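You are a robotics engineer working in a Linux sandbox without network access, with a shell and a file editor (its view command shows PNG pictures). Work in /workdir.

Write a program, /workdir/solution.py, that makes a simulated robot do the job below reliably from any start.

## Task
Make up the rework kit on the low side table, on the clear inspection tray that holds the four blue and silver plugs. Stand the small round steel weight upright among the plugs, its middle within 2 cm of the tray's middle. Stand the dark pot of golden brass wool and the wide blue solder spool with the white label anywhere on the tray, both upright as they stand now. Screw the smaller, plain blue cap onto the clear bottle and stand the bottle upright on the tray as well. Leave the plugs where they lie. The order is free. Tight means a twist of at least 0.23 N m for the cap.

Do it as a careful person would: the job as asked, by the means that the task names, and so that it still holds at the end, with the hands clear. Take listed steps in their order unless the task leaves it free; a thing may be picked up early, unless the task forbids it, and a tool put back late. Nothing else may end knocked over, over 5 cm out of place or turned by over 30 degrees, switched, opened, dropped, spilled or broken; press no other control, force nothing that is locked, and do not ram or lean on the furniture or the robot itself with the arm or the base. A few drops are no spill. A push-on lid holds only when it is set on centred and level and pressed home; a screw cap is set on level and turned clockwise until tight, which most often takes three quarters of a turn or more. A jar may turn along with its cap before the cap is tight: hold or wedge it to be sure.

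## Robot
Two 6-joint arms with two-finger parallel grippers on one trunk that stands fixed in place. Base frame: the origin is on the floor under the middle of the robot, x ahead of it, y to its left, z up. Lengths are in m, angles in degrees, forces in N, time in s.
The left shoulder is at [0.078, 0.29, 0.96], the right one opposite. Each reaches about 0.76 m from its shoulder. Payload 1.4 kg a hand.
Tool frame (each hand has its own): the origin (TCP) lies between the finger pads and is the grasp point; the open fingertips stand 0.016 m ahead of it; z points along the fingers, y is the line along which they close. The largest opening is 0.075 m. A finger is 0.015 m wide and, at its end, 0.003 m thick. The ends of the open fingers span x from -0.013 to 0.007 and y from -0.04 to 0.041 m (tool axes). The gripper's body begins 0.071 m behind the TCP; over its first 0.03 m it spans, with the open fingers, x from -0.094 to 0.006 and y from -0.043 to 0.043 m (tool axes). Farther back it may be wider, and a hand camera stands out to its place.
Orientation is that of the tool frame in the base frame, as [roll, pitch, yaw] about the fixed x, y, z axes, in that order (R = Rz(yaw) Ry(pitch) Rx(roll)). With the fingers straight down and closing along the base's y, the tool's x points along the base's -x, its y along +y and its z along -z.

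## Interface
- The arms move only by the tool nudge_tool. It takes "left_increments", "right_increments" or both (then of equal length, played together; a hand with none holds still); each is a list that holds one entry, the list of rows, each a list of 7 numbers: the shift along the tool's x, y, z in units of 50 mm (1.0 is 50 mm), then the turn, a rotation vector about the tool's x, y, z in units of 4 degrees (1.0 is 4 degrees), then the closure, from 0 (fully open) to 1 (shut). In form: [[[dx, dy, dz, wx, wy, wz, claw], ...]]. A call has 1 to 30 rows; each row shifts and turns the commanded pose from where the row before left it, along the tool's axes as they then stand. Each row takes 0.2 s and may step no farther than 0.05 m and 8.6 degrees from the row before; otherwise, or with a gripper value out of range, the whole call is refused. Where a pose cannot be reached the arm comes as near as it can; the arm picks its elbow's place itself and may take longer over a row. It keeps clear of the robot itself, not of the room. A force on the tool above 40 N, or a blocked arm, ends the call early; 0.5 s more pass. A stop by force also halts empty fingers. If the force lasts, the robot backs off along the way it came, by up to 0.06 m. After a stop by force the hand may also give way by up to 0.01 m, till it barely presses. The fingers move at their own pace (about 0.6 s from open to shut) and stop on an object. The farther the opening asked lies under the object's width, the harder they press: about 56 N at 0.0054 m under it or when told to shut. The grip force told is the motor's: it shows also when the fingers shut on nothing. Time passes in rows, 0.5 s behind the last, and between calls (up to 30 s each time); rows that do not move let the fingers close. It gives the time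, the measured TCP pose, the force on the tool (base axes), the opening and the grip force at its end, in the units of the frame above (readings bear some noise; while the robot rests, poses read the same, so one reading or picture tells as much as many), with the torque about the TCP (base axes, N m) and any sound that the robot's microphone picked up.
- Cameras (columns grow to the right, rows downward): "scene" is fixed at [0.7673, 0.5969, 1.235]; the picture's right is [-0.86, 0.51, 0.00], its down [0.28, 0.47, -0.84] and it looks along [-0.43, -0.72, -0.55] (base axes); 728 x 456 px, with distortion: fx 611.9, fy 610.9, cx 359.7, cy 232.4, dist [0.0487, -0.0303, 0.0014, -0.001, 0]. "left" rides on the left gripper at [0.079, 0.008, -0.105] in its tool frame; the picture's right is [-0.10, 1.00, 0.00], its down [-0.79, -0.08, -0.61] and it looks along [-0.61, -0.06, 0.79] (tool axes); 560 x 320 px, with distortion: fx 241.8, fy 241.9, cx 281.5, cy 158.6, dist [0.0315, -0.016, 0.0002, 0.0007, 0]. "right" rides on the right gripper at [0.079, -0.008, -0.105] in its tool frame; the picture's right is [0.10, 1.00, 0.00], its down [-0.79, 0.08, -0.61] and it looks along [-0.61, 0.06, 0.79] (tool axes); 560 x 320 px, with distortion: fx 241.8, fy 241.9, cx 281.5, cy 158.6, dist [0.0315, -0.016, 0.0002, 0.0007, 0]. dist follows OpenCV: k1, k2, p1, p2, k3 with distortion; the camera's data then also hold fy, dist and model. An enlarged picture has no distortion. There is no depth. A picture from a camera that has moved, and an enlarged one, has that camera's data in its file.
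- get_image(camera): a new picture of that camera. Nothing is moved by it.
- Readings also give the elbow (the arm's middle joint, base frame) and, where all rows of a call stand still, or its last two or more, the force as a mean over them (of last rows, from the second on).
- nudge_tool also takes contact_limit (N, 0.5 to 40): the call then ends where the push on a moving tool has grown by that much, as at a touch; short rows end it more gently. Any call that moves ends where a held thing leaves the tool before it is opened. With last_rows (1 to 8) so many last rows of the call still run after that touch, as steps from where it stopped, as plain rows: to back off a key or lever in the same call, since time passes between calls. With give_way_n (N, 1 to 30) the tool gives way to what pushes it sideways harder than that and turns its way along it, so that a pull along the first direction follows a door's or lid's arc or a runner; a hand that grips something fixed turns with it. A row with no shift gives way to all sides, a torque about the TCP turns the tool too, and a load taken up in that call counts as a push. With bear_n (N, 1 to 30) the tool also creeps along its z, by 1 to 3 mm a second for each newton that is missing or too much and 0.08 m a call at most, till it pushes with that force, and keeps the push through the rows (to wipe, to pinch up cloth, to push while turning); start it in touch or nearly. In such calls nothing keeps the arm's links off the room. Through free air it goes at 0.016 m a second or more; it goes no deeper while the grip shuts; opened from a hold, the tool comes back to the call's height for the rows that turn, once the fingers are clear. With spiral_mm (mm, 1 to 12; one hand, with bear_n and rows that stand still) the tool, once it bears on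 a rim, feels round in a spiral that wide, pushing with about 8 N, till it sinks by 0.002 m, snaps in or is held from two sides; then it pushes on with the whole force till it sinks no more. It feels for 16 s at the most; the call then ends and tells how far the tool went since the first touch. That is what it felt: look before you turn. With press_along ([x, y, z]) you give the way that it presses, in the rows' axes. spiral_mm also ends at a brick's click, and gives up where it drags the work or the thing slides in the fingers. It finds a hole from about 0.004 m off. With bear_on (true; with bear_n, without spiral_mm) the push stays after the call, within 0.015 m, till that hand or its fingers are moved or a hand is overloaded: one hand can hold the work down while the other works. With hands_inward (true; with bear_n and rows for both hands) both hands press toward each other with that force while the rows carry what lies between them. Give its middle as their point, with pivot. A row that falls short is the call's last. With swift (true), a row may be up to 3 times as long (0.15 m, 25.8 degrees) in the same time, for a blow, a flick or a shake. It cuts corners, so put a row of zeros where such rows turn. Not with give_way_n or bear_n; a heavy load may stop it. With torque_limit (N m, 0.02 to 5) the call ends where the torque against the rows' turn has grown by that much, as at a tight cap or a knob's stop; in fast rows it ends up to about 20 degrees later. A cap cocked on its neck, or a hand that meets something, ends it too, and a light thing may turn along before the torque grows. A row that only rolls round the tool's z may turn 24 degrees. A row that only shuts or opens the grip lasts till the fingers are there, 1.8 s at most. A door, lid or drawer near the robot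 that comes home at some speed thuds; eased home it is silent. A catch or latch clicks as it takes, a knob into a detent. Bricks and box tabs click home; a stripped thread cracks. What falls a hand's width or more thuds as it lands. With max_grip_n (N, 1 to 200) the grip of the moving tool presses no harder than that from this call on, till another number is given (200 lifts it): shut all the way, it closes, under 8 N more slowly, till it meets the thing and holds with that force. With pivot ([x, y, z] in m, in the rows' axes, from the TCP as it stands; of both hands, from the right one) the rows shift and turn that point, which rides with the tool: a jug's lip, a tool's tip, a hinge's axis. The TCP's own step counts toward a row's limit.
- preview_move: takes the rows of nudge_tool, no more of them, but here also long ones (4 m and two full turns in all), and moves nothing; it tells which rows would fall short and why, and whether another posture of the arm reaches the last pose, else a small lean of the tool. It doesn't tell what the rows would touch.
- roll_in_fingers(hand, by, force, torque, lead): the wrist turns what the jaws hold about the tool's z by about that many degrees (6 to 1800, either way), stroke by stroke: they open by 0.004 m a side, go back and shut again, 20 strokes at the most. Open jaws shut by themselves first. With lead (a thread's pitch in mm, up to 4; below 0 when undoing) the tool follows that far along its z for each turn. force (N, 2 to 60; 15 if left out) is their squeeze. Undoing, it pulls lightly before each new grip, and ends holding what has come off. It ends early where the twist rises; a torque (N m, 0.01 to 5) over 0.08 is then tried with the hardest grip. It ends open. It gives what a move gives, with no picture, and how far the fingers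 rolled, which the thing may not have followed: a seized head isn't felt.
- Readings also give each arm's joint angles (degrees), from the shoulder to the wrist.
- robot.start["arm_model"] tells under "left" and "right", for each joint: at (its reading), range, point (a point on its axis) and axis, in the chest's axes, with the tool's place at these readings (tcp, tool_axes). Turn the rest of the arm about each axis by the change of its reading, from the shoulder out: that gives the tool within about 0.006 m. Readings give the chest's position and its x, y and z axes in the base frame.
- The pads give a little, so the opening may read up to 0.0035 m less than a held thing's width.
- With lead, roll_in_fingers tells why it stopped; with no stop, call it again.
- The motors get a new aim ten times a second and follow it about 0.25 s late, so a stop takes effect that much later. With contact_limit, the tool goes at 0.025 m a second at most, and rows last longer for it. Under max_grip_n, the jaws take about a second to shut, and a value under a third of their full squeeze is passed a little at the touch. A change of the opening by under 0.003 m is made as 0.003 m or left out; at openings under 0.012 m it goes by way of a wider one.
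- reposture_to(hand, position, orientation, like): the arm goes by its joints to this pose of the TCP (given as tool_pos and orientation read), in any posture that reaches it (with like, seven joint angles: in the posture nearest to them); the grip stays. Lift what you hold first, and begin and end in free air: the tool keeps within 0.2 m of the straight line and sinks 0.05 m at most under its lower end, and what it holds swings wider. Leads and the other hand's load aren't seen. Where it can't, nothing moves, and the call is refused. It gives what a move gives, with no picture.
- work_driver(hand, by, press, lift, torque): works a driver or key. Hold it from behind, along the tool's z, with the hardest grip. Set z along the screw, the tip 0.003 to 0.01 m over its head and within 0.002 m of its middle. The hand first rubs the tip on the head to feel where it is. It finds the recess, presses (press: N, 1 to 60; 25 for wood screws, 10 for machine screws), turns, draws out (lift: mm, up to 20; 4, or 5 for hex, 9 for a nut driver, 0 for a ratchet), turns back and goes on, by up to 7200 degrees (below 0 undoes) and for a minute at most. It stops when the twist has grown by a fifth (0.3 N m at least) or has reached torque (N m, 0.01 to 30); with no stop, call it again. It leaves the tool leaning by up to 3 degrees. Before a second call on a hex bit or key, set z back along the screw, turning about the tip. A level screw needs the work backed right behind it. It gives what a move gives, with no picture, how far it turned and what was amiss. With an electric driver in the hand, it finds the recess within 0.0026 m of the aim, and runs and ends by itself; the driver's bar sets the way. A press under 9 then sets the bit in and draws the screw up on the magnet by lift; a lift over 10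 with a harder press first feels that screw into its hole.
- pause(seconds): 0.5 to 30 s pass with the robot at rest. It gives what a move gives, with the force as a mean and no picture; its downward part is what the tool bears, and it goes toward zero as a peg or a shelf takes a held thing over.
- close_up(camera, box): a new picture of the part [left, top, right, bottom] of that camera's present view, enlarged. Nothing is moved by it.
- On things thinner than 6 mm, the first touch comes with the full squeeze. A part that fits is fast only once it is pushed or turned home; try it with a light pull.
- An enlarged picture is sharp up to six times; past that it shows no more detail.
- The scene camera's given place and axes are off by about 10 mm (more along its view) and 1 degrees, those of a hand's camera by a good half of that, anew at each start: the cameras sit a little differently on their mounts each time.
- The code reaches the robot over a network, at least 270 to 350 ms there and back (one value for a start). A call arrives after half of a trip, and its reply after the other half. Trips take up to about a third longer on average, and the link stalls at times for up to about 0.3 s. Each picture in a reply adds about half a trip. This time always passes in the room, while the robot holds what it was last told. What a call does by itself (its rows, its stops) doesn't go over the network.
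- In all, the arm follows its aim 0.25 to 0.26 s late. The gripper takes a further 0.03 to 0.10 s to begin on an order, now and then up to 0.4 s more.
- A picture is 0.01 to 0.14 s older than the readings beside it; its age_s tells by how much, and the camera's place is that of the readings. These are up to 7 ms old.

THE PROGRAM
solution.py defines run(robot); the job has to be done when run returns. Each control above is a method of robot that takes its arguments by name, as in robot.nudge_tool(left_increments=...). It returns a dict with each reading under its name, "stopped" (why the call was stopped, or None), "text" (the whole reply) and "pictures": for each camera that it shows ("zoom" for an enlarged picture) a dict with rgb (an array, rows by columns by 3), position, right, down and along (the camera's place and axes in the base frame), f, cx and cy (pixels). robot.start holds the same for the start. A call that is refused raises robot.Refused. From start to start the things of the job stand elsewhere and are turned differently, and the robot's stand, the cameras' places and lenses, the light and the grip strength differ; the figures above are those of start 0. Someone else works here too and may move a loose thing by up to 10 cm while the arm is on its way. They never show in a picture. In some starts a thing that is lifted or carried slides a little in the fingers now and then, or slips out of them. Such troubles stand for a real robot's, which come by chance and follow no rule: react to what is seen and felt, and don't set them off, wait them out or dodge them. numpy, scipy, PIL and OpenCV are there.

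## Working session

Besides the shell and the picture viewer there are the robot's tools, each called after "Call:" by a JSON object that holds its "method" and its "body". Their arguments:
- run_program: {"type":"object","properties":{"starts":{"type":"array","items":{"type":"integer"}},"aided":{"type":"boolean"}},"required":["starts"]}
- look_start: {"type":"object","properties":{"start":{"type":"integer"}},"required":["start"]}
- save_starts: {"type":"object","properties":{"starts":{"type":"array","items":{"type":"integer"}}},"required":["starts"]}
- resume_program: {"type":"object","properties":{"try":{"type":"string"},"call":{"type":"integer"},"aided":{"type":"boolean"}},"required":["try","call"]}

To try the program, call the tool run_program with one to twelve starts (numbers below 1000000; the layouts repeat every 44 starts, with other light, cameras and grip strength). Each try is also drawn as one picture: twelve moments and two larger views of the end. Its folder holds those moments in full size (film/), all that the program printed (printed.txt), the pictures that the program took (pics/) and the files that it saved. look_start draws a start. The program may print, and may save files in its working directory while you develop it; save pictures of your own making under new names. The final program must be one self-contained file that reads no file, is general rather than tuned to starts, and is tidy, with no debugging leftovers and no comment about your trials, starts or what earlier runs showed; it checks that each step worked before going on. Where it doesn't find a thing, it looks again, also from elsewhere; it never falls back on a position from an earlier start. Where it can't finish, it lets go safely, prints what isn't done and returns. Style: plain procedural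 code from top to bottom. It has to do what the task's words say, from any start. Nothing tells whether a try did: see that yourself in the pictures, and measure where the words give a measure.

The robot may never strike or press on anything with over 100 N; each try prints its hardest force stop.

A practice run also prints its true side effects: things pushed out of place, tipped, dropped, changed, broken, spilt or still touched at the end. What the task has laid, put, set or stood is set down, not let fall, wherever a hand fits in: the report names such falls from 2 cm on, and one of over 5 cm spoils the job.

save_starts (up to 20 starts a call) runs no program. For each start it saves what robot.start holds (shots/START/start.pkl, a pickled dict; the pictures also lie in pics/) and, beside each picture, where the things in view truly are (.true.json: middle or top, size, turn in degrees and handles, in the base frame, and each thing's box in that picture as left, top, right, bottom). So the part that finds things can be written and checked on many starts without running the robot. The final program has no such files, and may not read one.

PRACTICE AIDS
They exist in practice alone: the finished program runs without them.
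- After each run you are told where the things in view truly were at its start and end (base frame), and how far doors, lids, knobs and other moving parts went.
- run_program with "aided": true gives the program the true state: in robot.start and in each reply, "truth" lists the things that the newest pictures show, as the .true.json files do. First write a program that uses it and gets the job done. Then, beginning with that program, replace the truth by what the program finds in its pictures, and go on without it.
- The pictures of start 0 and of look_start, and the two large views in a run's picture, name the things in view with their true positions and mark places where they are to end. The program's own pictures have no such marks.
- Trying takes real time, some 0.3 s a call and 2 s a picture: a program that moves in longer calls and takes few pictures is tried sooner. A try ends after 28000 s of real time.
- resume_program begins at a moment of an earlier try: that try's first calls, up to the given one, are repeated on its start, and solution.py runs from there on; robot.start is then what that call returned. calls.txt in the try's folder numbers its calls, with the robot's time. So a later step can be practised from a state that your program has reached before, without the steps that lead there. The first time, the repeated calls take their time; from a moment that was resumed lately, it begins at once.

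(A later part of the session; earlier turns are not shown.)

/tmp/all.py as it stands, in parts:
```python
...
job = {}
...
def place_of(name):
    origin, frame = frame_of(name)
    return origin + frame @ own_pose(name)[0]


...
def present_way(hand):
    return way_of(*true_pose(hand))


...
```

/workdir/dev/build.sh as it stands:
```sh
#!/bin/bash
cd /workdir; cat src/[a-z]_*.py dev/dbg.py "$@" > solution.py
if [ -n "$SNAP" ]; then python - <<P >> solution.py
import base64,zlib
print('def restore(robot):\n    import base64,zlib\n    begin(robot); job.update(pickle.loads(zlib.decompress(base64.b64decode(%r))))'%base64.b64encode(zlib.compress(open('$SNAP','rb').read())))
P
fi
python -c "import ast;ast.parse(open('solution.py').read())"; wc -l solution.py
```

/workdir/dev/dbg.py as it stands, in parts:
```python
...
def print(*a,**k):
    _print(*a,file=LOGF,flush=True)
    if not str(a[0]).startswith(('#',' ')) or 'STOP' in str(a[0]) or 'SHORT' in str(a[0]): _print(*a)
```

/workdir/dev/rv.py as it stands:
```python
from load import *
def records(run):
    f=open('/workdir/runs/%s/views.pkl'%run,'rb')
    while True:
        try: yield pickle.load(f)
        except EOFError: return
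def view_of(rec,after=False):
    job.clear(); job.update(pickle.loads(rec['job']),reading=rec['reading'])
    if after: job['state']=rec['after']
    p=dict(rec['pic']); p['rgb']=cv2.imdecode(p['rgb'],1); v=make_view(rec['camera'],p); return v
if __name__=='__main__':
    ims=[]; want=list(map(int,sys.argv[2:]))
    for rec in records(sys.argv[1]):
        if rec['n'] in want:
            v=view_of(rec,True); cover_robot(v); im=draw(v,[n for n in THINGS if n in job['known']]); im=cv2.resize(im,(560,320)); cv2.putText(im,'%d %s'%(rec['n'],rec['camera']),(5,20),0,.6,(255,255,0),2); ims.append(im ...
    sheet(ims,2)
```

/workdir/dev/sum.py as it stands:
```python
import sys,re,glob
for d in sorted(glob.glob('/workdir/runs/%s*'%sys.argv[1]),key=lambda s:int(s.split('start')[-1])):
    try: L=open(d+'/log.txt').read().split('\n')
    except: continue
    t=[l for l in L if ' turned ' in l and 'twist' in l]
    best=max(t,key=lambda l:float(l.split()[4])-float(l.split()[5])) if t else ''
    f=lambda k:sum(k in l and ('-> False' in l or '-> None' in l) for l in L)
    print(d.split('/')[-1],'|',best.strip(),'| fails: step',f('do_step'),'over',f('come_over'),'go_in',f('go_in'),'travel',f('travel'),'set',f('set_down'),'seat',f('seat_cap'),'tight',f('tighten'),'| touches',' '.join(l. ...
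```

```bash
sleep 540; tail -n +12 /tmp/p1a.txt; tail -n +11 /tmp/p1b.txt
```

```text
22 we:r40 | po:l51 | sp:l46 | ca:r0 | Hr h76/76 -60..-100 t0 | CB:l30 |  125/781 37s
24 we:l56 lean-3 | po:l51 | sp:l46 | [0.2:34] bo:r0 | ca:l51 | Hr h76/76 -30..-90 t0 | CB:r80 lean2 (0.6 m13/s-70)|  144/931 71s
26 we:l40 | po:l51 | sp:l40 | [0.7:39] bo:r0 | ca:r0 | Hr h76/76 -50..-110 t0 | CB:l40 |  141/821 74s
28 we:l30 | po:l15 | sp:l40 | [-0.3:20] bo:r30 | ca:r51 | Hr h76/76 -80..-110 t0 | CB:l72 |  143/883 59s
30 we:r56 (0.7 m18/s-98)| po:l46 | sp:r51 | ca:r0 | Hr h76/76 -80..-110 t0 | CB:l80 |  127/841 31s
32 we:r56 | po:r51 | sp:r51 | ca:r0 | Hr h80/85 -30..-90 t0 | CB:l61 |  125/800 31s
34 we:r51 | po:l30 | sp:l56 | ca:r0 | Hr h76/76 -70..-110 t0 | CB:l56 |  125/788 31s
36 we:l40 | po:l30 | sp:l40 | [0.3:24] bo:l15 | ca:l51 | Hl h80/85 100..40 t0 | CB:l46 |  143/837 51s
38 we:r56 | po:l40 | sp:r46 (0.5 m13/s-42)| ca:l51 | Hr h80/85 -80..-110 t0 (0.8 m13/s-43)| CB:l80 |  128/867 35s
40 we:l40 | po:l51 | sp:l51 | ca:r0 | Hr h80/85 -20..-80 t0 | CB:l40 |  124/741 37s
42 we:l51 | po:l46 | sp:r40 | ca:r0 | Hr h76/76 -80..-110 t0 | CB:l80 |  127/805 34s
21 we:r56 | po:r56 | sp:r56 | [0.0:34] bo:l46 | ca:r0 | Hr h80/85 -40..-100 t0 | CB:l80 |  145/894 66s
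23 we:l46 | po:l30 | sp:l30 | ca:r51 | Hr h76/75 -80..-110 t0 | CB:l72 |  127/821 32s
25 we:r46 | po:r40 | sp:l30 | ca:r0 | Hr h80/85 -40..-100 t0 | CB:l51 |  131/929 35s
27 we:r51 | po:l40 | sp:r40 | ca:r0 | Hr h80/85 -40..-100 t0 | CB:l61 |  132/1012 35s
29 we:l46 | po:r15 | sp:l46 | ca:r0 | Hr h76/76 -40..-100 t0 | CB:l30 |  126/801 36s
31 we:r51 | po:l46 | sp:l51 | ca:r0 | Hr h79/85 -40..-100 t0 | CB:l72 |  125/813 31s
33 we:l51 lean3 | po:l30 | sp:l56 lean3 | ca:r0 | Hr h76/76 -40..-100 t0 | CB:l80 |  126/817 28s
35 we:r40 | po:r40 | sp:r51 | [-inf:29] bo:r40 | ca:r51 | Hl h76/76 110..80 t0 | CB:r15 |  150/1017 70s
37 we:r51 | po:r51 | sp:l51 | [0.7:58] bo:r0 | ca:r0 | Hr h76/76 -50..-110 t0 | CB:l61 |  152/1061 84s
39 we:r56 | po:l51 | sp:r56 | [-inf:33] bo:l46 | ca:l51 | Hl h80/85 100..40 t0 | CB:l72 |  145/947 53s
41 we:r56 lean6 | po:r56 (0.3 m13/s-2)| sp:l40 | [0.3:3] bo:r15 | ca:r51 | Hl h80/85 70..10 t0 | CB:l72 |  146/910 48s
43 we:r46 | po:l30 | sp:l40 | ca:r0 | Hr h76/76 -50..-110 t0 | CB:l46 |  128/860 37s
```

```bash
cd /workdir; dev/build.sh
```

```text
2180 solution.py
```

Call:
{"method": "run_program", "body": {"starts": [24,13,49,44,45,46,50,52,53,54,58,62], "aided": true}}

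```text
start 24: the program ran to its end; ended at 719 s after 337 calls; force stops 0; side effects: none; picture: runs/034_start24/film.png
truly, at the start (base frame, m): test weight middle [0.332, -0.103, 0.682], turned -77.0 degrees; parts tray middle [0.621, 0.03, 0.668], turned 135.0 degrees; brass wool pot middle [0.469, -0.049, 0.678], turned -135.0 degrees; solder spool middle [0.525, -0.101, 0.68], turned -135.0 degrees; brine bottle middle [0.51, -0.24, 0.728], turned 168.0 degrees; cap middle [0.437, -0.154, 0.673], turned 135.0 degrees; data plug middle [0.554, 0.019, 0.674], turned -135.0 degrees; inspection machine take-up spool middle [0.473, 0.233, 1.175], turned to 0.0 degrees (shut 0.0, open 360.0); data plug middle [0.631, 0.097, 0.674], turned -135.0 degrees; data plug middle [0.61, -0.037, 0.674], turned -135.0 degrees; data plug middle [0.688, 0.04, 0.674], turned -135.0 degrees
truly, at the end (base frame, m): test weight middle [0.626, 0.028, 0.692], turned -38.0 degrees; parts tray middle [0.621, 0.03, 0.668], turned 135.0 degrees; brass wool pot middle [0.587, 0.144, 0.682], turned -111.0 degrees; solder spool middle [0.654, -0.07, 0.684], turned -135.0 degrees; brine bottle middle [0.52, 0.065, 0.732], turned 179.0 degrees; inspection machine take-up spool middle [0.473, 0.233, 1.175], turned to 0.0 degrees (shut 0.0, open 360.0); cap middle [0.52, 0.065, 0.792], turned 92.0 degrees
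truly, parts that move: inspection machine take-up spool turns from 0 (shut) to 360 (open) degrees: 0 at the start, 0 to 0 on the way, 0 at the end
#103 SHORT right row 1 (row 1: the arm can't take that pose from this posture; short by 0.0 m and 3.0 degrees)
The kit is made up.

start 13: the program ran to its end; ended at 664 s after 327 calls; force stops 0; side effects: none; picture: runs/034_start13/film.png
truly, at the start (base frame, m): test weight middle [0.467, -0.006, 0.682], turned 158.0 degrees; parts tray middle [0.663, 0.054, 0.668], turned 135.0 degrees; brass wool pot middle [0.413, -0.082, 0.678], turned -154.0 degrees; solder spool middle [0.545, -0.071, 0.68], turned 141.0 degrees; brine bottle middle [0.581, -0.194, 0.728], turned 180.0 degrees; inspection machine take-up spool middle [0.544, 0.091, 1.175], turned to 0.0 degrees (shut 0.0, open 360.0); cap middle [0.479, -0.129, 0.673], turned 135.0 degrees; data plug middle [0.595, 0.044, 0.674], turned -135.0 degrees; data plug middle [0.652, -0.013, 0.674], turned -135.0 degrees; data plug middle [0.673, 0.122, 0.674], turned -135.0 degrees
truly, at the end (base frame, m): test weight middle [0.665, 0.053, 0.692], turned 149.0 degrees; parts tray middle [0.663, 0.054, 0.668], turned 135.0 degrees; brass wool pot middle [0.638, 0.161, 0.682], turned -117.0 degrees; solder spool middle [0.559, 0.087, 0.684], turned 156.0 degrees; brine bottle middle [0.764, 0.016, 0.732], turned -96.0 degrees
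truly, parts that move: inspection machine take-up spool turns from 0 (shut) to 360 (open) degrees: 0 at the start, 0 to 0 on the way, 0 at the end
#284 STOP stopped in row 4 (left hand): the held thing left the tool; the commanded pose is now the measured one
The capped bottle has slipped out of the left hand.
The kit is made up.

start 49: the program ran to its end; ended at 630 s after 317 calls; force stops 0; side effects: none; picture: runs/034_start49/film.png
truly, at the start (base frame, m): test weight middle [0.413, -0.089, 0.682], turned 78.0 degrees; parts tray middle [0.59, 0.087, 0.668], turned -168.0 degrees; brass wool pot middle [0.477, -0.211, 0.678], turned -169.0 degrees; solder spool middle [0.601, -0.116, 0.68], turned 18.0 degrees; brine bottle middle [0.721, -0.205, 0.728], turned 131.0 degrees; inspection machine take-up spool middle [0.47, -0.001, 1.175], turned to 0.0 degrees (shut 0.0, open 360.0); data plug middle [0.54, 0.133, 0.674], turned -78.0 degrees; cap middle [0.58, -0.208, 0.673], turned 180.0 degrees; data plug middle [0.562, 0.025, 0.674], turned -78.0 degrees; data plug middle [0.618, 0.149, 0.674], turned -78.0 degrees; data plug middle [0.64, 0.041, 0.674], turned -78.0 degrees
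truly, at the end (base frame, m): test weight middle [0.594, 0.085, 0.692], turned 95.0 degrees; parts tray middle [0.59, 0.087, 0.668], turned -168.0 degrees; brass wool pot middle [0.485, 0.121, 0.682], turned -136.0 degrees; solder spool middle [0.508, 0.018, 0.684], turned 35.0 degrees; brine bottle middle [0.682, 0.153, 0.732], turned 172.0 degrees
truly, parts that move: inspection machine take-up spool turns from 0 (shut) to 360 (open) degrees: 0 at the start, 0 to 0 on the way, 0 at the end
#269 SHORT right row 6 (row 6: joint 4 at its end (1 is at the shoulder); short by 0.01 m and 0.0 degrees)
The kit is made up.

start 44: the program ran to its end; ended at 578 s after 283 calls; force stops 0; side effects: none; picture: runs/034_start44/film.png
truly, at the start (base frame, m): test weight middle [0.358, 0.105, 0.682], turned -55.0 degrees; parts tray middle [0.61, 0.019, 0.668], turned 90.0 degrees; brass wool pot middle [0.44, 0.107, 0.678], turned -159.0 degrees; solder spool middle [0.45, -0.006, 0.68], turned 180.0 degrees; brine bottle middle [0.383, -0.112, 0.728], turned -158.0 degrees; cap middle [0.35, 0.019, 0.673], turned 90.0 degrees; data plug middle [0.555, 0.059, 0.674], turned 180.0 degrees; inspection machine take-up spool middle [0.649, 0.03, 1.175], turned to 0.0 degrees (shut 0.0, open 360.0); data plug middle [0.555, -0.021, 0.674], turned 180.0 degrees
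truly, at the end (base frame, m): test weight middle [0.615, 0.016, 0.692], turned -65.0 degrees; parts tray middle [0.61, 0.019, 0.668], turned 90.0 degrees; brass wool pot middle [0.664, 0.117, 0.682], turned 171.0 degrees; solder spool middle [0.562, -0.08, 0.684], turned -179.0 degrees; brine bottle middle [0.563, 0.117, 0.732], turned -130.0 degrees; cap middle [0.563, 0.117, 0.792], turned 40.0 degrees
truly, parts that move: inspection machine take-up spool turns from 0 (shut) to 360 (open) degrees: 0 at the start, 0 to 0 on the way, 0 at the end
The bottle has moved.
The kit is made up.

start 45: the program ran to its end; ended at 567 s after 281 calls; force stops 0; side effects: none; picture: runs/034_start45/film.png
truly, at the start (base frame, m): test weight middle [0.35, 0.065, 0.682], turned -3.0 degrees; parts tray middle [0.641, -0.03, 0.668], turned 90.0 degrees; brass wool pot middle [0.476, 0.071, 0.678], turned 119.0 degrees; solder spool middle [0.471, -0.035, 0.68], turned -76.0 degrees; brine bottle middle [0.392, -0.168, 0.728], turned -152.0 degrees; cap middle [0.381, -0.03, 0.673], turned 90.0 degrees; data plug middle [0.586, -0.07, 0.674], turned 180.0 degrees; data plug middle [0.586, 0.01, 0.674], turned 180.0 degrees; data plug middle [0.696, -0.07, 0.674], turned -180.0 degrees; data plug middle [0.696, 0.01, 0.674], turned 180.0 degrees
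truly, at the end (base frame, m): test weight middle [0.644, -0.027, 0.692], turned -14.0 degrees; parts tray middle [0.641, -0.03, 0.668], turned 90.0 degrees; brass wool pot middle [0.59, -0.127, 0.682], turned 32.0 degrees; solder spool middle [0.591, 0.069, 0.684], turned -62.0 degrees; brine bottle middle [0.694, 0.063, 0.732], turned -120.0 degrees; data plug middle [0.586, -0.07, 0.674], turned 180.0 degrees
truly, parts that move: inspection machine take-up spool turns from 0 (shut) to 360 (open) degrees: 0 at the start, 0 to 0 on the way, 0 at the end
The kit is made up.

start 46: the program ran to its end; ended at 550 s after 280 calls; force stops 0; side effects: none; picture: runs/034_start46/film.png
truly, at the start (base frame, m): test weight middle [0.357, 0.089, 0.682], turned 146.0 degrees; parts tray middle [0.653, -0.03, 0.668], turned 90.0 degrees; brass wool pot middle [0.448, 0.098, 0.678], turned -93.0 degrees; solder spool middle [0.483, -0.041, 0.68], turned 163.0 degrees; brine bottle middle [0.457, -0.158, 0.728], turned -33.0 degrees; cap middle [0.393, -0.03, 0.673], turned 90.0 degrees; data plug middle [0.598, 0.01, 0.674], turned -180.0 degrees; data plug middle [0.598, -0.07, 0.674], turned -180.0 degrees
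truly, at the end (base frame, m): test weight middle [0.656, -0.027, 0.692], turned 133.0 degrees; parts tray middle [0.653, -0.03, 0.668], turned 90.0 degrees; brass wool pot middle [0.605, -0.128, 0.682], turned -89.0 degrees; solder spool middle [0.602, 0.069, 0.684], turned 135.0 degrees; brine bottle middle [0.71, 0.06, 0.732], turned -10.0 degrees
truly, parts that move: inspection machine take-up spool turns from 0 (shut) to 360 (open) degrees: 0 at the start, 0 to 0 on the way, 0 at the end
The kit is made up.

start 50: the program ran to its end; ended at 626 s after 321 calls; force stops 0; side effects: none; picture: runs/034_start50/film.png
truly, at the start (base frame, m): test weight middle [0.346, -0.062, 0.682], turned -27.0 degrees; parts tray middle [0.634, 0.026, 0.668], turned 135.0 degrees; brass wool pot middle [0.45, -0.059, 0.678], turned -38.0 degrees; solder spool middle [0.539, -0.105, 0.68], turned -135.0 degrees; brine bottle middle [0.517, -0.288, 0.728], turned -123.0 degrees; inspection machine take-up spool middle [0.473, 0.021, 1.175], turned to 0.0 degrees (shut 0.0, open 360.0); cap middle [0.45, -0.158, 0.673], turned 135.0 degrees; data plug middle [0.567, 0.016, 0.674], turned -135.0 degrees
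truly, at the end (base frame, m): test weight middle [0.636, 0.024, 0.692], turned 16.0 degrees; parts tray middle [0.634, 0.026, 0.668], turned 135.0 degrees; brass wool pot middle [0.605, 0.132, 0.682], turned -12.0 degrees; solder spool middle [0.535, 0.057, 0.684], turned -122.0 degrees; brine bottle middle [0.751, -0.001, 0.732], turned -106.0 degrees
truly, parts that move: inspection machine take-up spool turns from 0 (shut) to 360 (open) degrees: 0 at the start, 0 to 0 on the way, 0 at the end
The kit is made up.

start 52: the program ran to its end; ended at 551 s after 274 calls; force stops 0; side effects: none; picture: runs/034_start52/film.png
truly, at the start (base frame, m): test weight middle [0.447, 0.186, 0.682], turned 31.0 degrees; parts tray middle [0.629, 0.014, 0.668], turned 100.0 degrees; brass wool pot middle [0.351, 0.113, 0.678], turned 67.0 degrees; solder spool middle [0.45, 0.005, 0.68], turned -180.0 degrees; brine bottle middle [0.383, -0.089, 0.728], turned -12.0 degrees; cap middle [0.35, 0.03, 0.673], turned 90.0 degrees; data plug middle [0.568, 0.044, 0.674], turned -170.0 degrees; inspection machine take-up spool middle [0.649, 0.08, 1.175], turned to 0.0 degrees (shut 0.0, open 360.0); data plug middle [0.582, -0.035, 0.674], turned -170.0 degrees
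truly, at the end (base frame, m): test weight middle [0.63, 0.012, 0.692], turned 20.0 degrees; parts tray middle [0.629, 0.014, 0.668], turned 100.0 degrees; brass wool pot middle [0.564, 0.101, 0.682], turned 54.0 degrees; solder spool middle [0.596, -0.092, 0.684], turned -180.0 degrees; brine bottle middle [0.668, 0.116, 0.732], turned 14.0 degrees
truly, parts that move: inspection machine take-up spool turns from 0 (shut) to 360 (open) degrees: 0 at the start, 0 to 0 on the way, 0 at the end
The kit is made up.

start 53: the program ran to its end; ended at 627 s after 291 calls; force stops 0; side effects: none; picture: runs/034_start53/film.png
truly, at the start (base frame, m): test weight middle [0.467, 0.072, 0.682], turned -45.0 degrees; parts tray middle [0.677, -0.052, 0.668], turned 85.0 degrees; brass wool pot middle [0.5, -0.023, 0.678], turned -12.0 degrees; solder spool middle [0.466, -0.105, 0.68], turned 180.0 degrees; brine bottle middle [0.321, -0.212, 0.728], turned -96.0 degrees; cap middle [0.366, -0.08, 0.673], turned 90.0 degrees; inspection machine take-up spool middle [0.599, 0.03, 1.175], turned to 0.0 degrees (shut 0.0, open 360.0)
truly, at the end (base frame, m): test weight middle [0.672, -0.053, 0.692], turned -44.0 degrees; parts tray middle [0.677, -0.052, 0.668], turned 84.0 degrees; brass wool pot middle [0.637, 0.054, 0.682], turned 67.0 degrees; solder spool middle [0.618, -0.143, 0.684], turned 85.0 degrees; brine bottle middle [0.744, 0.039, 0.732], turned -74.0 degrees
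truly, parts that move: inspection machine take-up spool turns from 0 (shut) to 360 (open) degrees: 0 at the start, 0 to 0 on the way, 0 at the end
#22 STOP stopped in row 5 (right hand): the held thing left the tool; the commanded pose is now the measured one
The weight has slipped out of the right hand.
The kit is made up.

start 54: the program ran to its end; ended at 669 s after 315 calls; force stops 0; side effects: none; picture: runs/034_start54/film.png
truly, at the start (base frame, m): test weight middle [0.444, 0.056, 0.682], turned 91.0 degrees; parts tray middle [0.663, -0.029, 0.668], turned 84.0 degrees; brass wool pot middle [0.369, 0.087, 0.678], turned -117.0 degrees; solder spool middle [0.432, -0.045, 0.68], turned -117.0 degrees; brine bottle middle [0.334, -0.111, 0.728], turned -176.0 degrees; cap middle [0.35, -0.036, 0.673], turned 90.0 degrees; data plug middle [0.604, -0.063, 0.674], turned 174.0 degrees; inspection machine take-up spool middle [0.649, 0.03, 1.175], turned to 0.0 degrees (shut 0.0, open 360.0); data plug middle [0.612, 0.016, 0.674], turned 174.0 degrees
truly, at the end (base frame, m): test weight middle [0.66, -0.029, 0.692], turned 103.0 degrees; parts tray middle [0.663, -0.029, 0.668], turned 84.0 degrees; brass wool pot middle [0.623, 0.076, 0.682], turned -143.0 degrees; solder spool middle [0.604, -0.122, 0.684], turned -113.0 degrees; brine bottle middle [0.728, 0.061, 0.732], turned -180.0 degrees
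truly, parts that move: inspection machine take-up spool turns from 0 (shut) to 360 (open) degrees: 0 at the start, 0 to 0 on the way, 0 at the end
The bottle is not seen where it was.
The kit is made up.

start 58: the program ran to its end; ended at 561 s after 276 calls; force stops 0; side effects: none; picture: runs/034_start58/film.png
truly, at the start (base frame, m): test weight middle [0.352, 0.137, 0.682], turned -67.0 degrees; parts tray middle [0.618, -0.03, 0.668], turned 90.0 degrees; brass wool pot middle [0.411, 0.052, 0.678], turned 48.0 degrees; solder spool middle [0.458, -0.055, 0.68], turned 180.0 degrees; brine bottle middle [0.35, -0.152, 0.728], turned -123.0 degrees; cap middle [0.358, -0.03, 0.673], turned 90.0 degrees; data plug middle [0.563, -0.07, 0.674], turned 180.0 degrees; data plug middle [0.563, 0.01, 0.674], turned 180.0 degrees; data plug middle [0.673, -0.07, 0.674], turned -180.0 degrees; data plug middle [0.673, 0.01, 0.674], turned 180.0 degrees
truly, at the end (base frame, m): test weight middle [0.624, -0.027, 0.692], turned -89.0 degrees; parts tray middle [0.618, -0.03, 0.668], turned 90.0 degrees; brass wool pot middle [0.566, -0.128, 0.682], turned -43.0 degrees; solder spool middle [0.568, 0.071, 0.684], turned -150.0 degrees; brine bottle middle [0.673, 0.068, 0.732], turned -94.0 degrees; data plug middle [0.563, -0.07, 0.674], turned -180.0 degrees
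#268 SHORT left  row 1 (row 1: the arm can't take that pose from this posture; short by 0.0 m and 3.0 degrees)
The kit is made up.

start 62: the program ran to its end; ended at 635 s after 308 calls; force stops 0; side effects: none; picture: runs/034_start62/film.png
truly, at the start (base frame, m): test weight middle [0.393, -0.061, 0.682], turned 74.0 degrees; parts tray middle [0.53, 0.153, 0.668], turned 180.0 degrees; brass wool pot middle [0.455, -0.158, 0.678], turned -17.0 degrees; solder spool middle [0.555, -0.007, 0.68], turned -90.0 degrees; brine bottle middle [0.657, -0.086, 0.728], turned 29.0 degrees; cap middle [0.53, -0.107, 0.673], turned 180.0 degrees; inspection machine take-up spool middle [0.42, 0.349, 1.175], turned to 0.0 degrees (shut 0.0, open 360.0); data plug middle [0.49, 0.098, 0.674], turned -90.0 degrees; data plug middle [0.49, 0.208, 0.674], turned -90.0 degrees; data plug middle [0.57, 0.098, 0.674], turned -90.0 degrees
truly, at the end (base frame, m): test weight middle [0.534, 0.156, 0.692], turned 82.0 degrees; parts tray middle [0.53, 0.153, 0.668], turned 180.0 degrees; brass wool pot middle [0.433, 0.208, 0.682], turned -7.0 degrees; solder spool middle [0.63, 0.101, 0.684], turned -67.0 degrees; brine bottle middle [0.434, 0.1, 0.732], turned 54.0 degrees; inspection machine take-up spool middle [0.42, 0.349, 1.175], turned to 0.0 degrees (shut 0.0, open 360.0); cap middle [0.434, 0.1, 0.792], turned 48.0 degrees; data plug middle [0.49, 0.208, 0.674], turned -90.0 degrees
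truly, parts that move: inspection machine take-up spool turns from 0 (shut) to 360 (open) degrees: 0 at the start, 0 to 0 on the way, 0 at the end
The kit is made up.
```

```bash
cd /workdir; python dev/sum.py 034 | cut -c1-260; cd dev; export OMP_NUM_THREADS=1 OPENBLAS_NUM_THREADS=1; python hh.py $(ls ../runs | grep -E '^034_'); cd ..; grep -B6 -A26 STOP runs/034_start13/log.txt | cut -c1-190;  grep -B4 -A22 STOP runs/034_start53/log.txt | cut -c1-190; grep -B8 -A12 "not seen" runs/034_start54/log.txt | cut -c1-190
```

```text
034_start13 | #251   turned 415 twist 1.06 -0.80 False | fails: step 1 over 0 go_in 0 travel 0 set 0 seat 0 tight 0 | touches -0.4 -0.1 0.3 0.9 -4.3 -0.5 | short 0 stop 1
034_start24 | #277   turned 433 twist 0.95 -0.72 False | fails: step 0 over 0 go_in 0 travel 0 set 0 seat 0 tight 0 | touches -0.5 2.9 0.8 0.5 -4.3 0.4 | short 1 stop 0
034_start44 | #236   turned 434 twist 1.05 -0.83 False | fails: step 1 over 1 go_in 0 travel 0 set 0 seat 0 tight 0 | touches 0.2 0.1 0.9 -4.9 -0.5 | short 0 stop 0
034_start45 | #218   turned 413 twist 0.90 -0.75 False | fails: step 0 over 0 go_in 0 travel 0 set 0 seat 0 tight 0 | touches -2.6 0.3 0.3 -6.8 -2.7 | short 0 stop 0
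034_start46 | #218   turned 414 twist 1.01 -0.84 False | fails: step 0 over 0 go_in 0 travel 0 set 0 seat 0 tight 0 | touches -1.1 -0.3 -0.2 -4.0 -4.3 | short 0 stop 0
034_start49 | #259   turned 416 twist 0.73 -0.60 False | fails: step 0 over 0 go_in 0 travel 0 set 0 seat 0 tight 0 | touches 0.8 1.4 1.3 0.7 -5.3 -0.1 | short 1 stop 0
034_start50 | #272   turned 436 twist 0.99 -0.82 False | fails: step 1 over 0 go_in 1 travel 0 set 0 seat 0 tight 0 | touches 0.2 -0.9 0.5 -6.5 -1.0 | short 0 stop 0
034_start52 | #224   turned 433 twist 0.82 -0.70 False | fails: step 0 over 0 go_in 0 travel 0 set 0 seat 0 tight 0 | touches 1.1 0.4 0.9 -5.8 -1.3 | short 0 stop 0
034_start53 | #241   turned 433 twist 0.90 -0.69 False | fails: step 1 over 0 go_in 0 travel 0 set 0 seat 0 tight 0 | touches 0.0 0.2 0.5 -5.6 -2.3 | short 0 stop 1
034_start54 | #263   turned 436 twist 0.78 -0.71 False | fails: step 1 over 1 go_in 0 travel 0 set 0 seat 0 tight 0 | touches -0.2 1.6 0.4 -0.4 -5.1 -0.8 | short 0 stop 0
034_start58 | #226   turned 433 twist 0.68 -0.55 False | fails: step 0 over 0 go_in 0 travel 0 set 0 seat 0 tight 0 | touches 0.4 -0.4 0.1 -5.8 -0.4 | short 1 stop 0
034_start62 | #258   turned 435 twist 0.99 -0.74 False | fails: step 0 over 0 go_in 0 travel 0 set 0 seat 0 tight 0 | touches 0.5 1.2 1.9 1.1 -5.1 -1.8 | short 0 stop 0
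034_start13 208 hold h86 t80 rel 28 cap t0 [11 12 11 12 12 12 11] [ 2  2  4  8 12 16 19] [60, 119, 179] 435
034_start24 204 hold h84 t80 rel 4 cap t0 [12 13 13 13 12 12 11] [ 9 10 10 10  9  9  8] [29, 58, 86] 438
034_start44 187 hold h75 t76 rel 29 cap t0 [11 12 12 13 12 13 10] [ 7  9  9 10 12 11  6] [60, 119, 179] 436
034_start45 178 hold h84 t80 rel 26 cap t0 [13 13 13 12 12 12 11] [ 8  9  9  9 11 11 10] [59, 118, 177] 435
034_start46 176 hold h75 t77 rel 30 cap t0 [12 13 13 14 12 12 12] [12 12 13 14 14 14 11] [59, 119, 178] 436
034_start49 212 hold h81 t80 rel 23 cap t0 [13 13 14 15 14 15 14] [ 8  8 10 14 17 16 12] [60, 120, 180] 436
034_start50 195 hold h78 t76 rel 16 cap t0 [14 13 10  9  9  8  4] [ 5  5  7 10 12 13 10] [40, 79, 118] 439
034_start52 170 hold h78 t76 rel 30 cap t0 [12 12 12 14 12 12 11] [15 17 14 11 10 10  8] [60, 119, 178] 436
034_start53 189 hold h85 t81 rel 31 cap t0 [11 12 12 12 11 11 11] [ 5  5  5  5  5  7 10] [60, 119, 179] 435
034_start54 215 hold h84 t80 rel 33 cap t0 [11 12 12 12 12 12 12] [ 4  4  4  4  7 10 13] [60, 119, 178] 440
034_start58 175 hold h83 t81 rel 43 cap t0 [13 13 13 13 14 12 12] [ 9 10 13 15 11  9  8] [60, 120, 179] 438
034_start62 205 hold h84 t80 rel 33 cap t0 [11 12 12 12 13 13 13] [ 8 10 14 17 15 12 12] [60, 119, 179] 438
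#271-271 plan_carry(capped bottle) -> left [451. -64. 793. -69.  80.] None 0s 
#272-273 travel(left [437. -27. 851. -69.  80.]) -> True 1s 
#276 search weight 3 views reach 0.12 -> 0.49 [655.9  42.4 670. ] lean 0 0s
#273-276 review() -> True s:Bpstw l:B r:Btw 1s spo[-7 -9  0] pot[ -8 -11   0] wei[ -9 -11   0] cap[-8 -7  0] tra[ -9 -10   0]
#271-276 come_over(left capped bottle [451. -64. 793. -69.  80.]) -> [28.  0.] 1s 
#276-282 go_in(left capped bottle [  0.   0. 134. -69.  80.]) -> True 1s 
#284 STOP stopped in row 4 (left hand): the held thing left the tool; the commanded pose is now the measured one
The capped bottle has slipped out of the left hand.
#271-284 take_up(left capped bottle [451. -64. 793. -69.  80.]) -> False 2s 
#271-284 do_step(capped bottle) -> False 2s 
#284-286 travel(left [224. 343. 910. -34.  28.]) -> True 1s 
#287-290 review() -> True s:pstw l:pstw r:tw 0s spo[-7 -9  0] pot[ -8 -11   0] wei[ -9 -11   0] tra[ -9 -10   0]
#293 search capped bottle 3 views reach 0.36 -> 0.62 [438.3 -51.  660. ] lean 0 8s
#290-293 find_lost() -> True 8s 
#293-293 plan_carry(capped bottle) -> left [438. -53. 792. -69.  80.] None 0s 
#294-295 travel(left [424. -16. 850. -69.  80.]) -> True 1s 
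#298 search weight 3 views reach 0.12 -> 0.51 [655.8  42.3 670. ] lean 0 0s
#295-298 review() -> True s:Bpstw l:B r:Bptw 1s spo[-7 -9  0] pot[ -8 -11   0] wei[ -9 -11   0] cap[-9 -6 -2] tra[ -9 -10   0]
#293-298 come_over(left capped bottle [438. -53. 792. -69.  80.]) -> [28.  0.] 1s 
#298-302 go_in(left capped bottle [  0.   0. 134. -69.  80.]) -> True 0s 
#293-304 take_up(left capped bottle [438. -53. 792. -69.  80.]) -> True 2s 
#304-306 travel(left [746.  11. 843. -39.  82.]) -> True 2s 
#309 search spool 3 views reach 0.12 -> 0.57 [555.2  80.5 664. ] lean 0 0s
#309 search weight 3 views reach 0.12 -> 0.29 [716.  12. 664.] lean 0 0s
#306-309 review() -> True s:Bpt l:B r:Bpst 1s spo[-7 -9  0] pot[ -8 -11   0] wei[ -9 -11   0] cap[-12 -14  -1] tra[ -9 -10   0]
#309-309 find_lost() -> True 0s 
#319 touch -0.5 7.9 capped bottle est [103.  -35.    4.5] true [ 98. -35.   6.] F [-14.2, 4.0, 4.4]
#304-321 set_down(left capped bottle tray) -> True 3s 
#293-321 do_step(capped bottle) -> True 6s 
#321-323 travel(left [224. 343. 910. -32.  28.]) -> True 1s 
#327 search weight 3 views reach 0.12 -> 0.47 [656.2  42.1 670. ] lean 0 0s
#324-327 review() -> True s:Bpstw l:Bpstw r:Bpst 1s spo[-7 -9  0] pot[ -8 -11   0] wei[ -9 -11   0] cap[-10 -11  -2] tra[ -9 -10   0]
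#327-327 find_lost() -> True 0s 
#16 search bottle 3 views reach 0.12 -> 0.41 [ 323.2 -209.   660. ] lean 0 0s
#13-16 review() -> True s:cpstw l:ctw r:ptw 1s cap[1 2 0] spo[1 4 0] pot[1 3 1] wei[0 2 0] bot[2 3 0] tra[-1  4  0]
#10-16 come_over(right weight [467.  73. 682.  30.  56.]) -> [22.  0.] 2s 
#16-20 go_in(right weight [ 0.  0. 23. 30. 56.]) -> True 0s 
#22 STOP stopped in row 5 (right hand): the held thing left the tool; the commanded pose is now the measured one
The weight has slipped out of the right hand.
#10-22 take_up(right weight [467.  73. 682.  30.  56.]) -> False 2s 
#10-22 do_step(weight) -> False 6s 
#22-24 travel(right [ 270. -300.  910.   38.   28.]) -> True 1s 
#25-28 review() -> True s:bcpst l:cpst r:bcpst 0s cap[1 2 0] spo[1 4 0] pot[1 3 1] bot[2 3 0] tra[-1  4  0]
#31 search weight 3 views reach 0.36 -> 0.69 [456.2  63.2 660. ] lean 0 7s
#28-31 find_lost() -> True 8s 
#31-31 plan_carry(weight) -> left [457.  63. 683. -31.  56.] None 4s 
#32-33 travel(left [428.  80. 735. -31.  56.]) -> True 1s 
#33-36 review() -> True s:bpstw l:cpstw r:bcpstw 1s cap[1 2 0] spo[0 4 1] pot[0 3 1] wei[0 3 1] bot[2 3 0] tra[-2  5  0]
#31-36 come_over(left weight [457.  63. 683. -31.  56.]) -> [22.  0.] 1s 
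#36-42 go_in(left weight [  0.   0.  23. -31.  56.]) -> True 0s 
#31-44 take_up(left weight [457.  63. 683. -31.  56.]) -> True 2s 
#44-45 travel(left [669. -46. 734. -30.  58.]) -> True 1s 
#45-48 review() -> True s:bcpst l:tw r:bcpst 1s cap[1 2 0] spo[1 3 1] pot[1 2 1] wei[ 4  1 -1] bot[2 3 0] tra[-1  4  0]
#48-48 find_lost() -> True 0s 
#55 touch 0.0 7.1 weight est [ 0.9 -2.9 11. ] true [-6. -1. 12.] F [1.4, -2.3, -1.2]
#44-57 set_down(left weight tray) -> True 3s 
#31-57 do_step(weight) -> True 8s 
#57-59 travel(left [224. 343. 910. -59.  28.]) -> True 1s 
#63 search weight 3 views reach 0.12 -> 0.38 [671.6 -50.3 670. ] lean 0 0s
#60-63 review() -> True s:bcpstw l:cpst r:bcpst 1s cap[1 2 0] spo[1 3 1] pot[1 2 1] wei[ 0  3 -1] bot[2 3 0] tra[-1  4  0]
#36-38 travel(left [224. 343. 910. -53.  28.]) -> True 1s 
#42 search weight 3 views reach 0.12 -> 0.44 [654.2 -26.7 670. ] lean 0 0s
#39-42 review() -> True s:bcpstw l:bcpstw r:bpst 1s cap[-4  1  0] spo[-4  2  0] pot[-4  1  1] wei[-6  2  0] bot[-3  2  0] tra[-7  2  0]
#42-42 find_lost() -> True 0s 
#42-42 plan_carry(pot) -> right [365.  87. 683.  51.  51.] None 1s 
#43-44 travel(right [346.  63. 735.  51.  51.]) -> True 1s 
#47 search weight 3 views reach 0.12 -> 0.42 [653.8 -26.6 670. ] lean 0 0s
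#47 search bottle 3 views reach 0.12 -> 0.16 [300.5 -91.  660. ] lean 0 0s
The bottle is not seen where it was.
#44-47 review() -> False s:cpstw l:cpstw r:ps 1s cap[-4  1  0] spo[-4  2  0] pot[-4  1  1] wei[-6  2  0] tra[-7  2  0]
#42-47 come_over(right pot [365.  87. 683.  51.  51.]) -> None 2s 
#42-47 take_up(right pot [365.  87. 683.  51.  51.]) -> False 2s 
#42-47 do_step(pot) -> False 6s 
#47-49 travel(right [ 262. -246.  910.   48.   28.]) -> True 1s 
#52 search weight 3 views reach 0.12 -> 0.50 [653.7 -26.6 670. ] lean 0 0s
#49-52 review() -> True s:cpstw l:cpstw r:st 1s cap[-4  1  0] spo[-5  2  0] pot[-4  1  1] wei[-6  2  0] tra[-7  2  0]
#55 search bottle 3 views reach 0.36 -> 0.81 [300.5 -85.  660. ] lean 0 2s
#52-55 find_lost() -> True 3s 
#55-55 plan_carry(pot) -> left [365.  87. 683. -35.  40.] None 1s 
#56-57 travel(left [344. 102. 735. -35.  40.]) -> True 1s 
#60 search weight 3 views reach 0.12 -> 0.40 [653.5 -26.2 670. ] lean 0 0s
```

View /workdir/runs/034_start13/film.png

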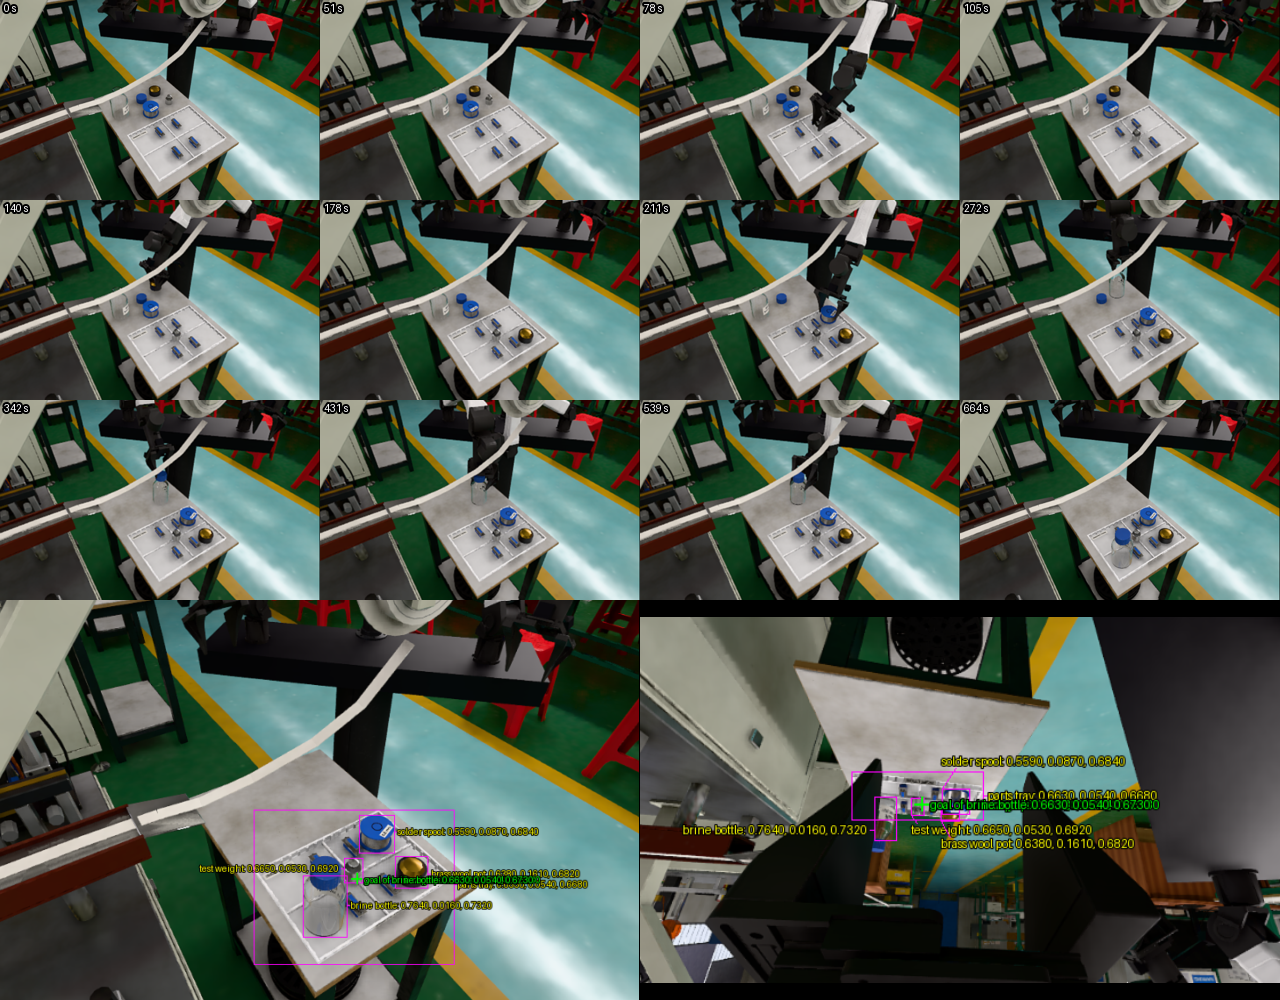

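```bash
cd /workdir; grep -B5 -A3 -E "go_in.*False" runs/034_start50/log.txt | cut -c1-170; for s in 24 58 49; do echo; grep -B3 -A3 SHORT runs/034_start$s/log.txt | cut -c1-170; done; cat > dev/gi.py <<'E'
from rv import *
run=sys.argv[1]
for rec in records(run):
    if int(sys.argv[2])<=rec['n']<=int(sys.argv[3]):
        job.clear(); job.update(pickle.loads(rec['job']),reading=rec['reading']); job['state']=rec['after']; h=sys.argv[4]; r=rec['reading']
        print(rec['n'],rec['camera'],present_way(h)*[1e3,1e3,1e3,1,1],r[h+'_joint angles'],r[h+'_contact_force'],place_of(sys.argv[5])*1e3 if sys.argv[5] in job['known'] else '')
E
```

```text
#77-77 plan_carry(spool) -> left [ 529. -101.  692.  -15.   46.] None 1s 
#78-80 travel(left [501. -94. 748. -15.  46.]) -> True 1s 
#83 search weight 3 views reach 0.12 -> 0.52 [625.  28. 670.] lean 0 0s
#80-83 review() -> True s:bcpstw l:bcstw r:bcpst 1s cap[-8  4  0] spo[-10   5   0] pot[-12   3   0] wei[-11   4   0] bot[-9  5  0] tra[-11   4   0]
#77-83 come_over(left spool [ 529. -101.  692.  -15.   46.]) -> [26.  0.] 1s 
#83-89 go_in(left spool [  0.   0.  32. -15.  46.]) -> False 1s 
#77-91 take_up(left spool [ 529. -101.  692.  -15.   46.]) -> False 2s 
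#77-91 do_step(spool) -> False 4s 
#91-93 travel(left [224. 343. 910. -54.  28.]) -> True 1s 

#89-92 review() -> True s:bcptw l:bcpstw r:stw 1s cap[8 5 0] spo[ 8  7 -1] pot[4 6 0] wei[ 4  7 -1] bot[8 7 0] tra[5 7 0]
#92-92 find_lost() -> True 0s 
#102 touch 0.8 9.4 spool est [ 36.7 -97.2   6.4] true [  33. -100.    6.] F [-7.2, -4.2, 2.9]
#103 SHORT right row 1 (row 1: the arm can't take that pose from this posture; short by 0.0 m and 3.0 degrees)
#88-104 set_down(right spool tray) -> True 4s 
#76-104 do_step(spool) -> True 10s 
#104-106 travel(right [ 224. -344.  910.   42.   28.]) -> True 1s 

#254-257 review() -> True s:Bpstw l:B r:pst 1s spo[  0 -13   1] pot[ -6 -12   0] wei[ -4 -14   0] cap[ -4 -21   0] tra[ -4 -14   0]
#257-257 find_lost() -> True 0s 
#267 touch -0.4 8.3 capped bottle est [59.3 95.3  3.6] true [54. 99.  4.] F [-8.5, 3.1, 1.0]
#268 SHORT left  row 1 (row 1: the arm can't take that pose from this posture; short by 0.0 m and 3.0 degrees)
#252-269 set_down(left capped bottle tray) -> True 4s 
#238-269 do_step(capped bottle) -> True 7s 
#269-271 travel(left [224. 343. 910. -45.  28.]) -> True 1s 

#266   turned 434 twist 0.63 -0.47 False
#264-266 turn_stroke(right [ 518. -132.  800.  -20.    0.]) -> 1 True 0s 
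#267   turned 436 twist -0.01 -0.10 False
#269 SHORT right row 6 (row 6: joint 4 at its end (1 is at the shoulder); short by 0.01 m and 0.0 degrees)
#269-271 travel(right [ 224. -344.  910.   47.   28.]) -> True 1s 
#185-273 tighten() -> True 6s 
#185-273 do_step(cap) -> True 6s 
```

```bash
cd /workdir/dev; export OMP_NUM_THREADS=1 OPENBLAS_NUM_THREADS=1; python gi.py 034_start50 80 92 left spool;  python gi.py 033_start13 114 124 right bottle; sed -n '83,92p' ../runs/034_start50/calls.txt; python rv.py 034_start50 82 85 88 89
```

```text
81 scene [498.63 -92.19 743.27 -14.21  46.12] [46.2, 62.0, 0.0, 74.6, -0.3, 111.1, 23.8] [-5.7, 5.9, 2.2] [ 528.96 -100.44  660.23]
82 left [498.14 -92.05 741.29 -14.3   46.14] [46.2, 62.0, 0.0, 74.6, -0.3, 111.1, 23.8] [-5.7, 5.9, 2.2] [ 528.99 -100.44  660.22]
83 right [498.21 -91.99 741.29 -14.3   46.14] [46.2, 62.0, 0.0, 74.6, -0.3, 111.1, 23.8] [-5.7, 5.9, 2.2] [ 529.06 -100.37  660.22]
85 left [ 529.59 -101.16  718.13  -14.3    46.06] [44.3, 71.5, 0.0, 60.6, 3.5, 109.4, 22.4] [-7.0, 6.0, 2.0] [ 529.38 -100.55  660.23]
87 left [527.07 -97.82 693.78 -14.32  45.34] [44.3, 74.6, 0.0, 59.8, 2.0, 109.4, 22.4] [-7.0, 5.9, 4.3] [ 529.52 -100.64  660.22]
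114 scene [ 560.91 -199.81  841.51   -0.9    15.05] [12.8, 55.6, 0.0, 51.9, 54.2, 94.3, 10.6] [-10.9, -3.2, -1.3] [ 570.31 -201.15  660.01]
115 left [ 560.75 -199.55  841.46   -0.89   15.03] [12.8, 55.6, 0.0, 51.9, 54.2, 94.3, 10.6] [-10.9, -3.2, -1.3] [ 570.2  -201.02  660.05]
116 right [ 560.   -200.54  845.37   -0.81   15.08] [12.8, 55.6, 0.0, 51.9, 54.2, 94.3, 10.6] [-10.9, -3.2, -1.3] [ 570.41 -200.88  660.05]
118 right [ 570.55 -200.33  813.3    -1.28   14.63] [12.9, 61.4, 0.0, 48.3, 52.5, 95.2, 11.0] [-10.0, -2.9, -0.7] [ 570.57 -200.77  660.05]
120 right [ 571.72 -198.33  793.4    -0.83   15.32] [12.9, 61.8, 0.0, 51.9, 47.7, 94.7, 10.7] [8.7, 0.8, -1.0] [ 570.61 -200.75  660.05]
83 179.7 s close_up
84 182.5 s nudge_tool
85 182.8 s close_up
86 184.7 s nudge_tool
87 184.9 s close_up
88 186.4 s nudge_tool
89 187.4 s nudge_tool
90 188.6 s nudge_tool
91 191.0 s nudge_tool
92 198.5 s nudge_tool
```

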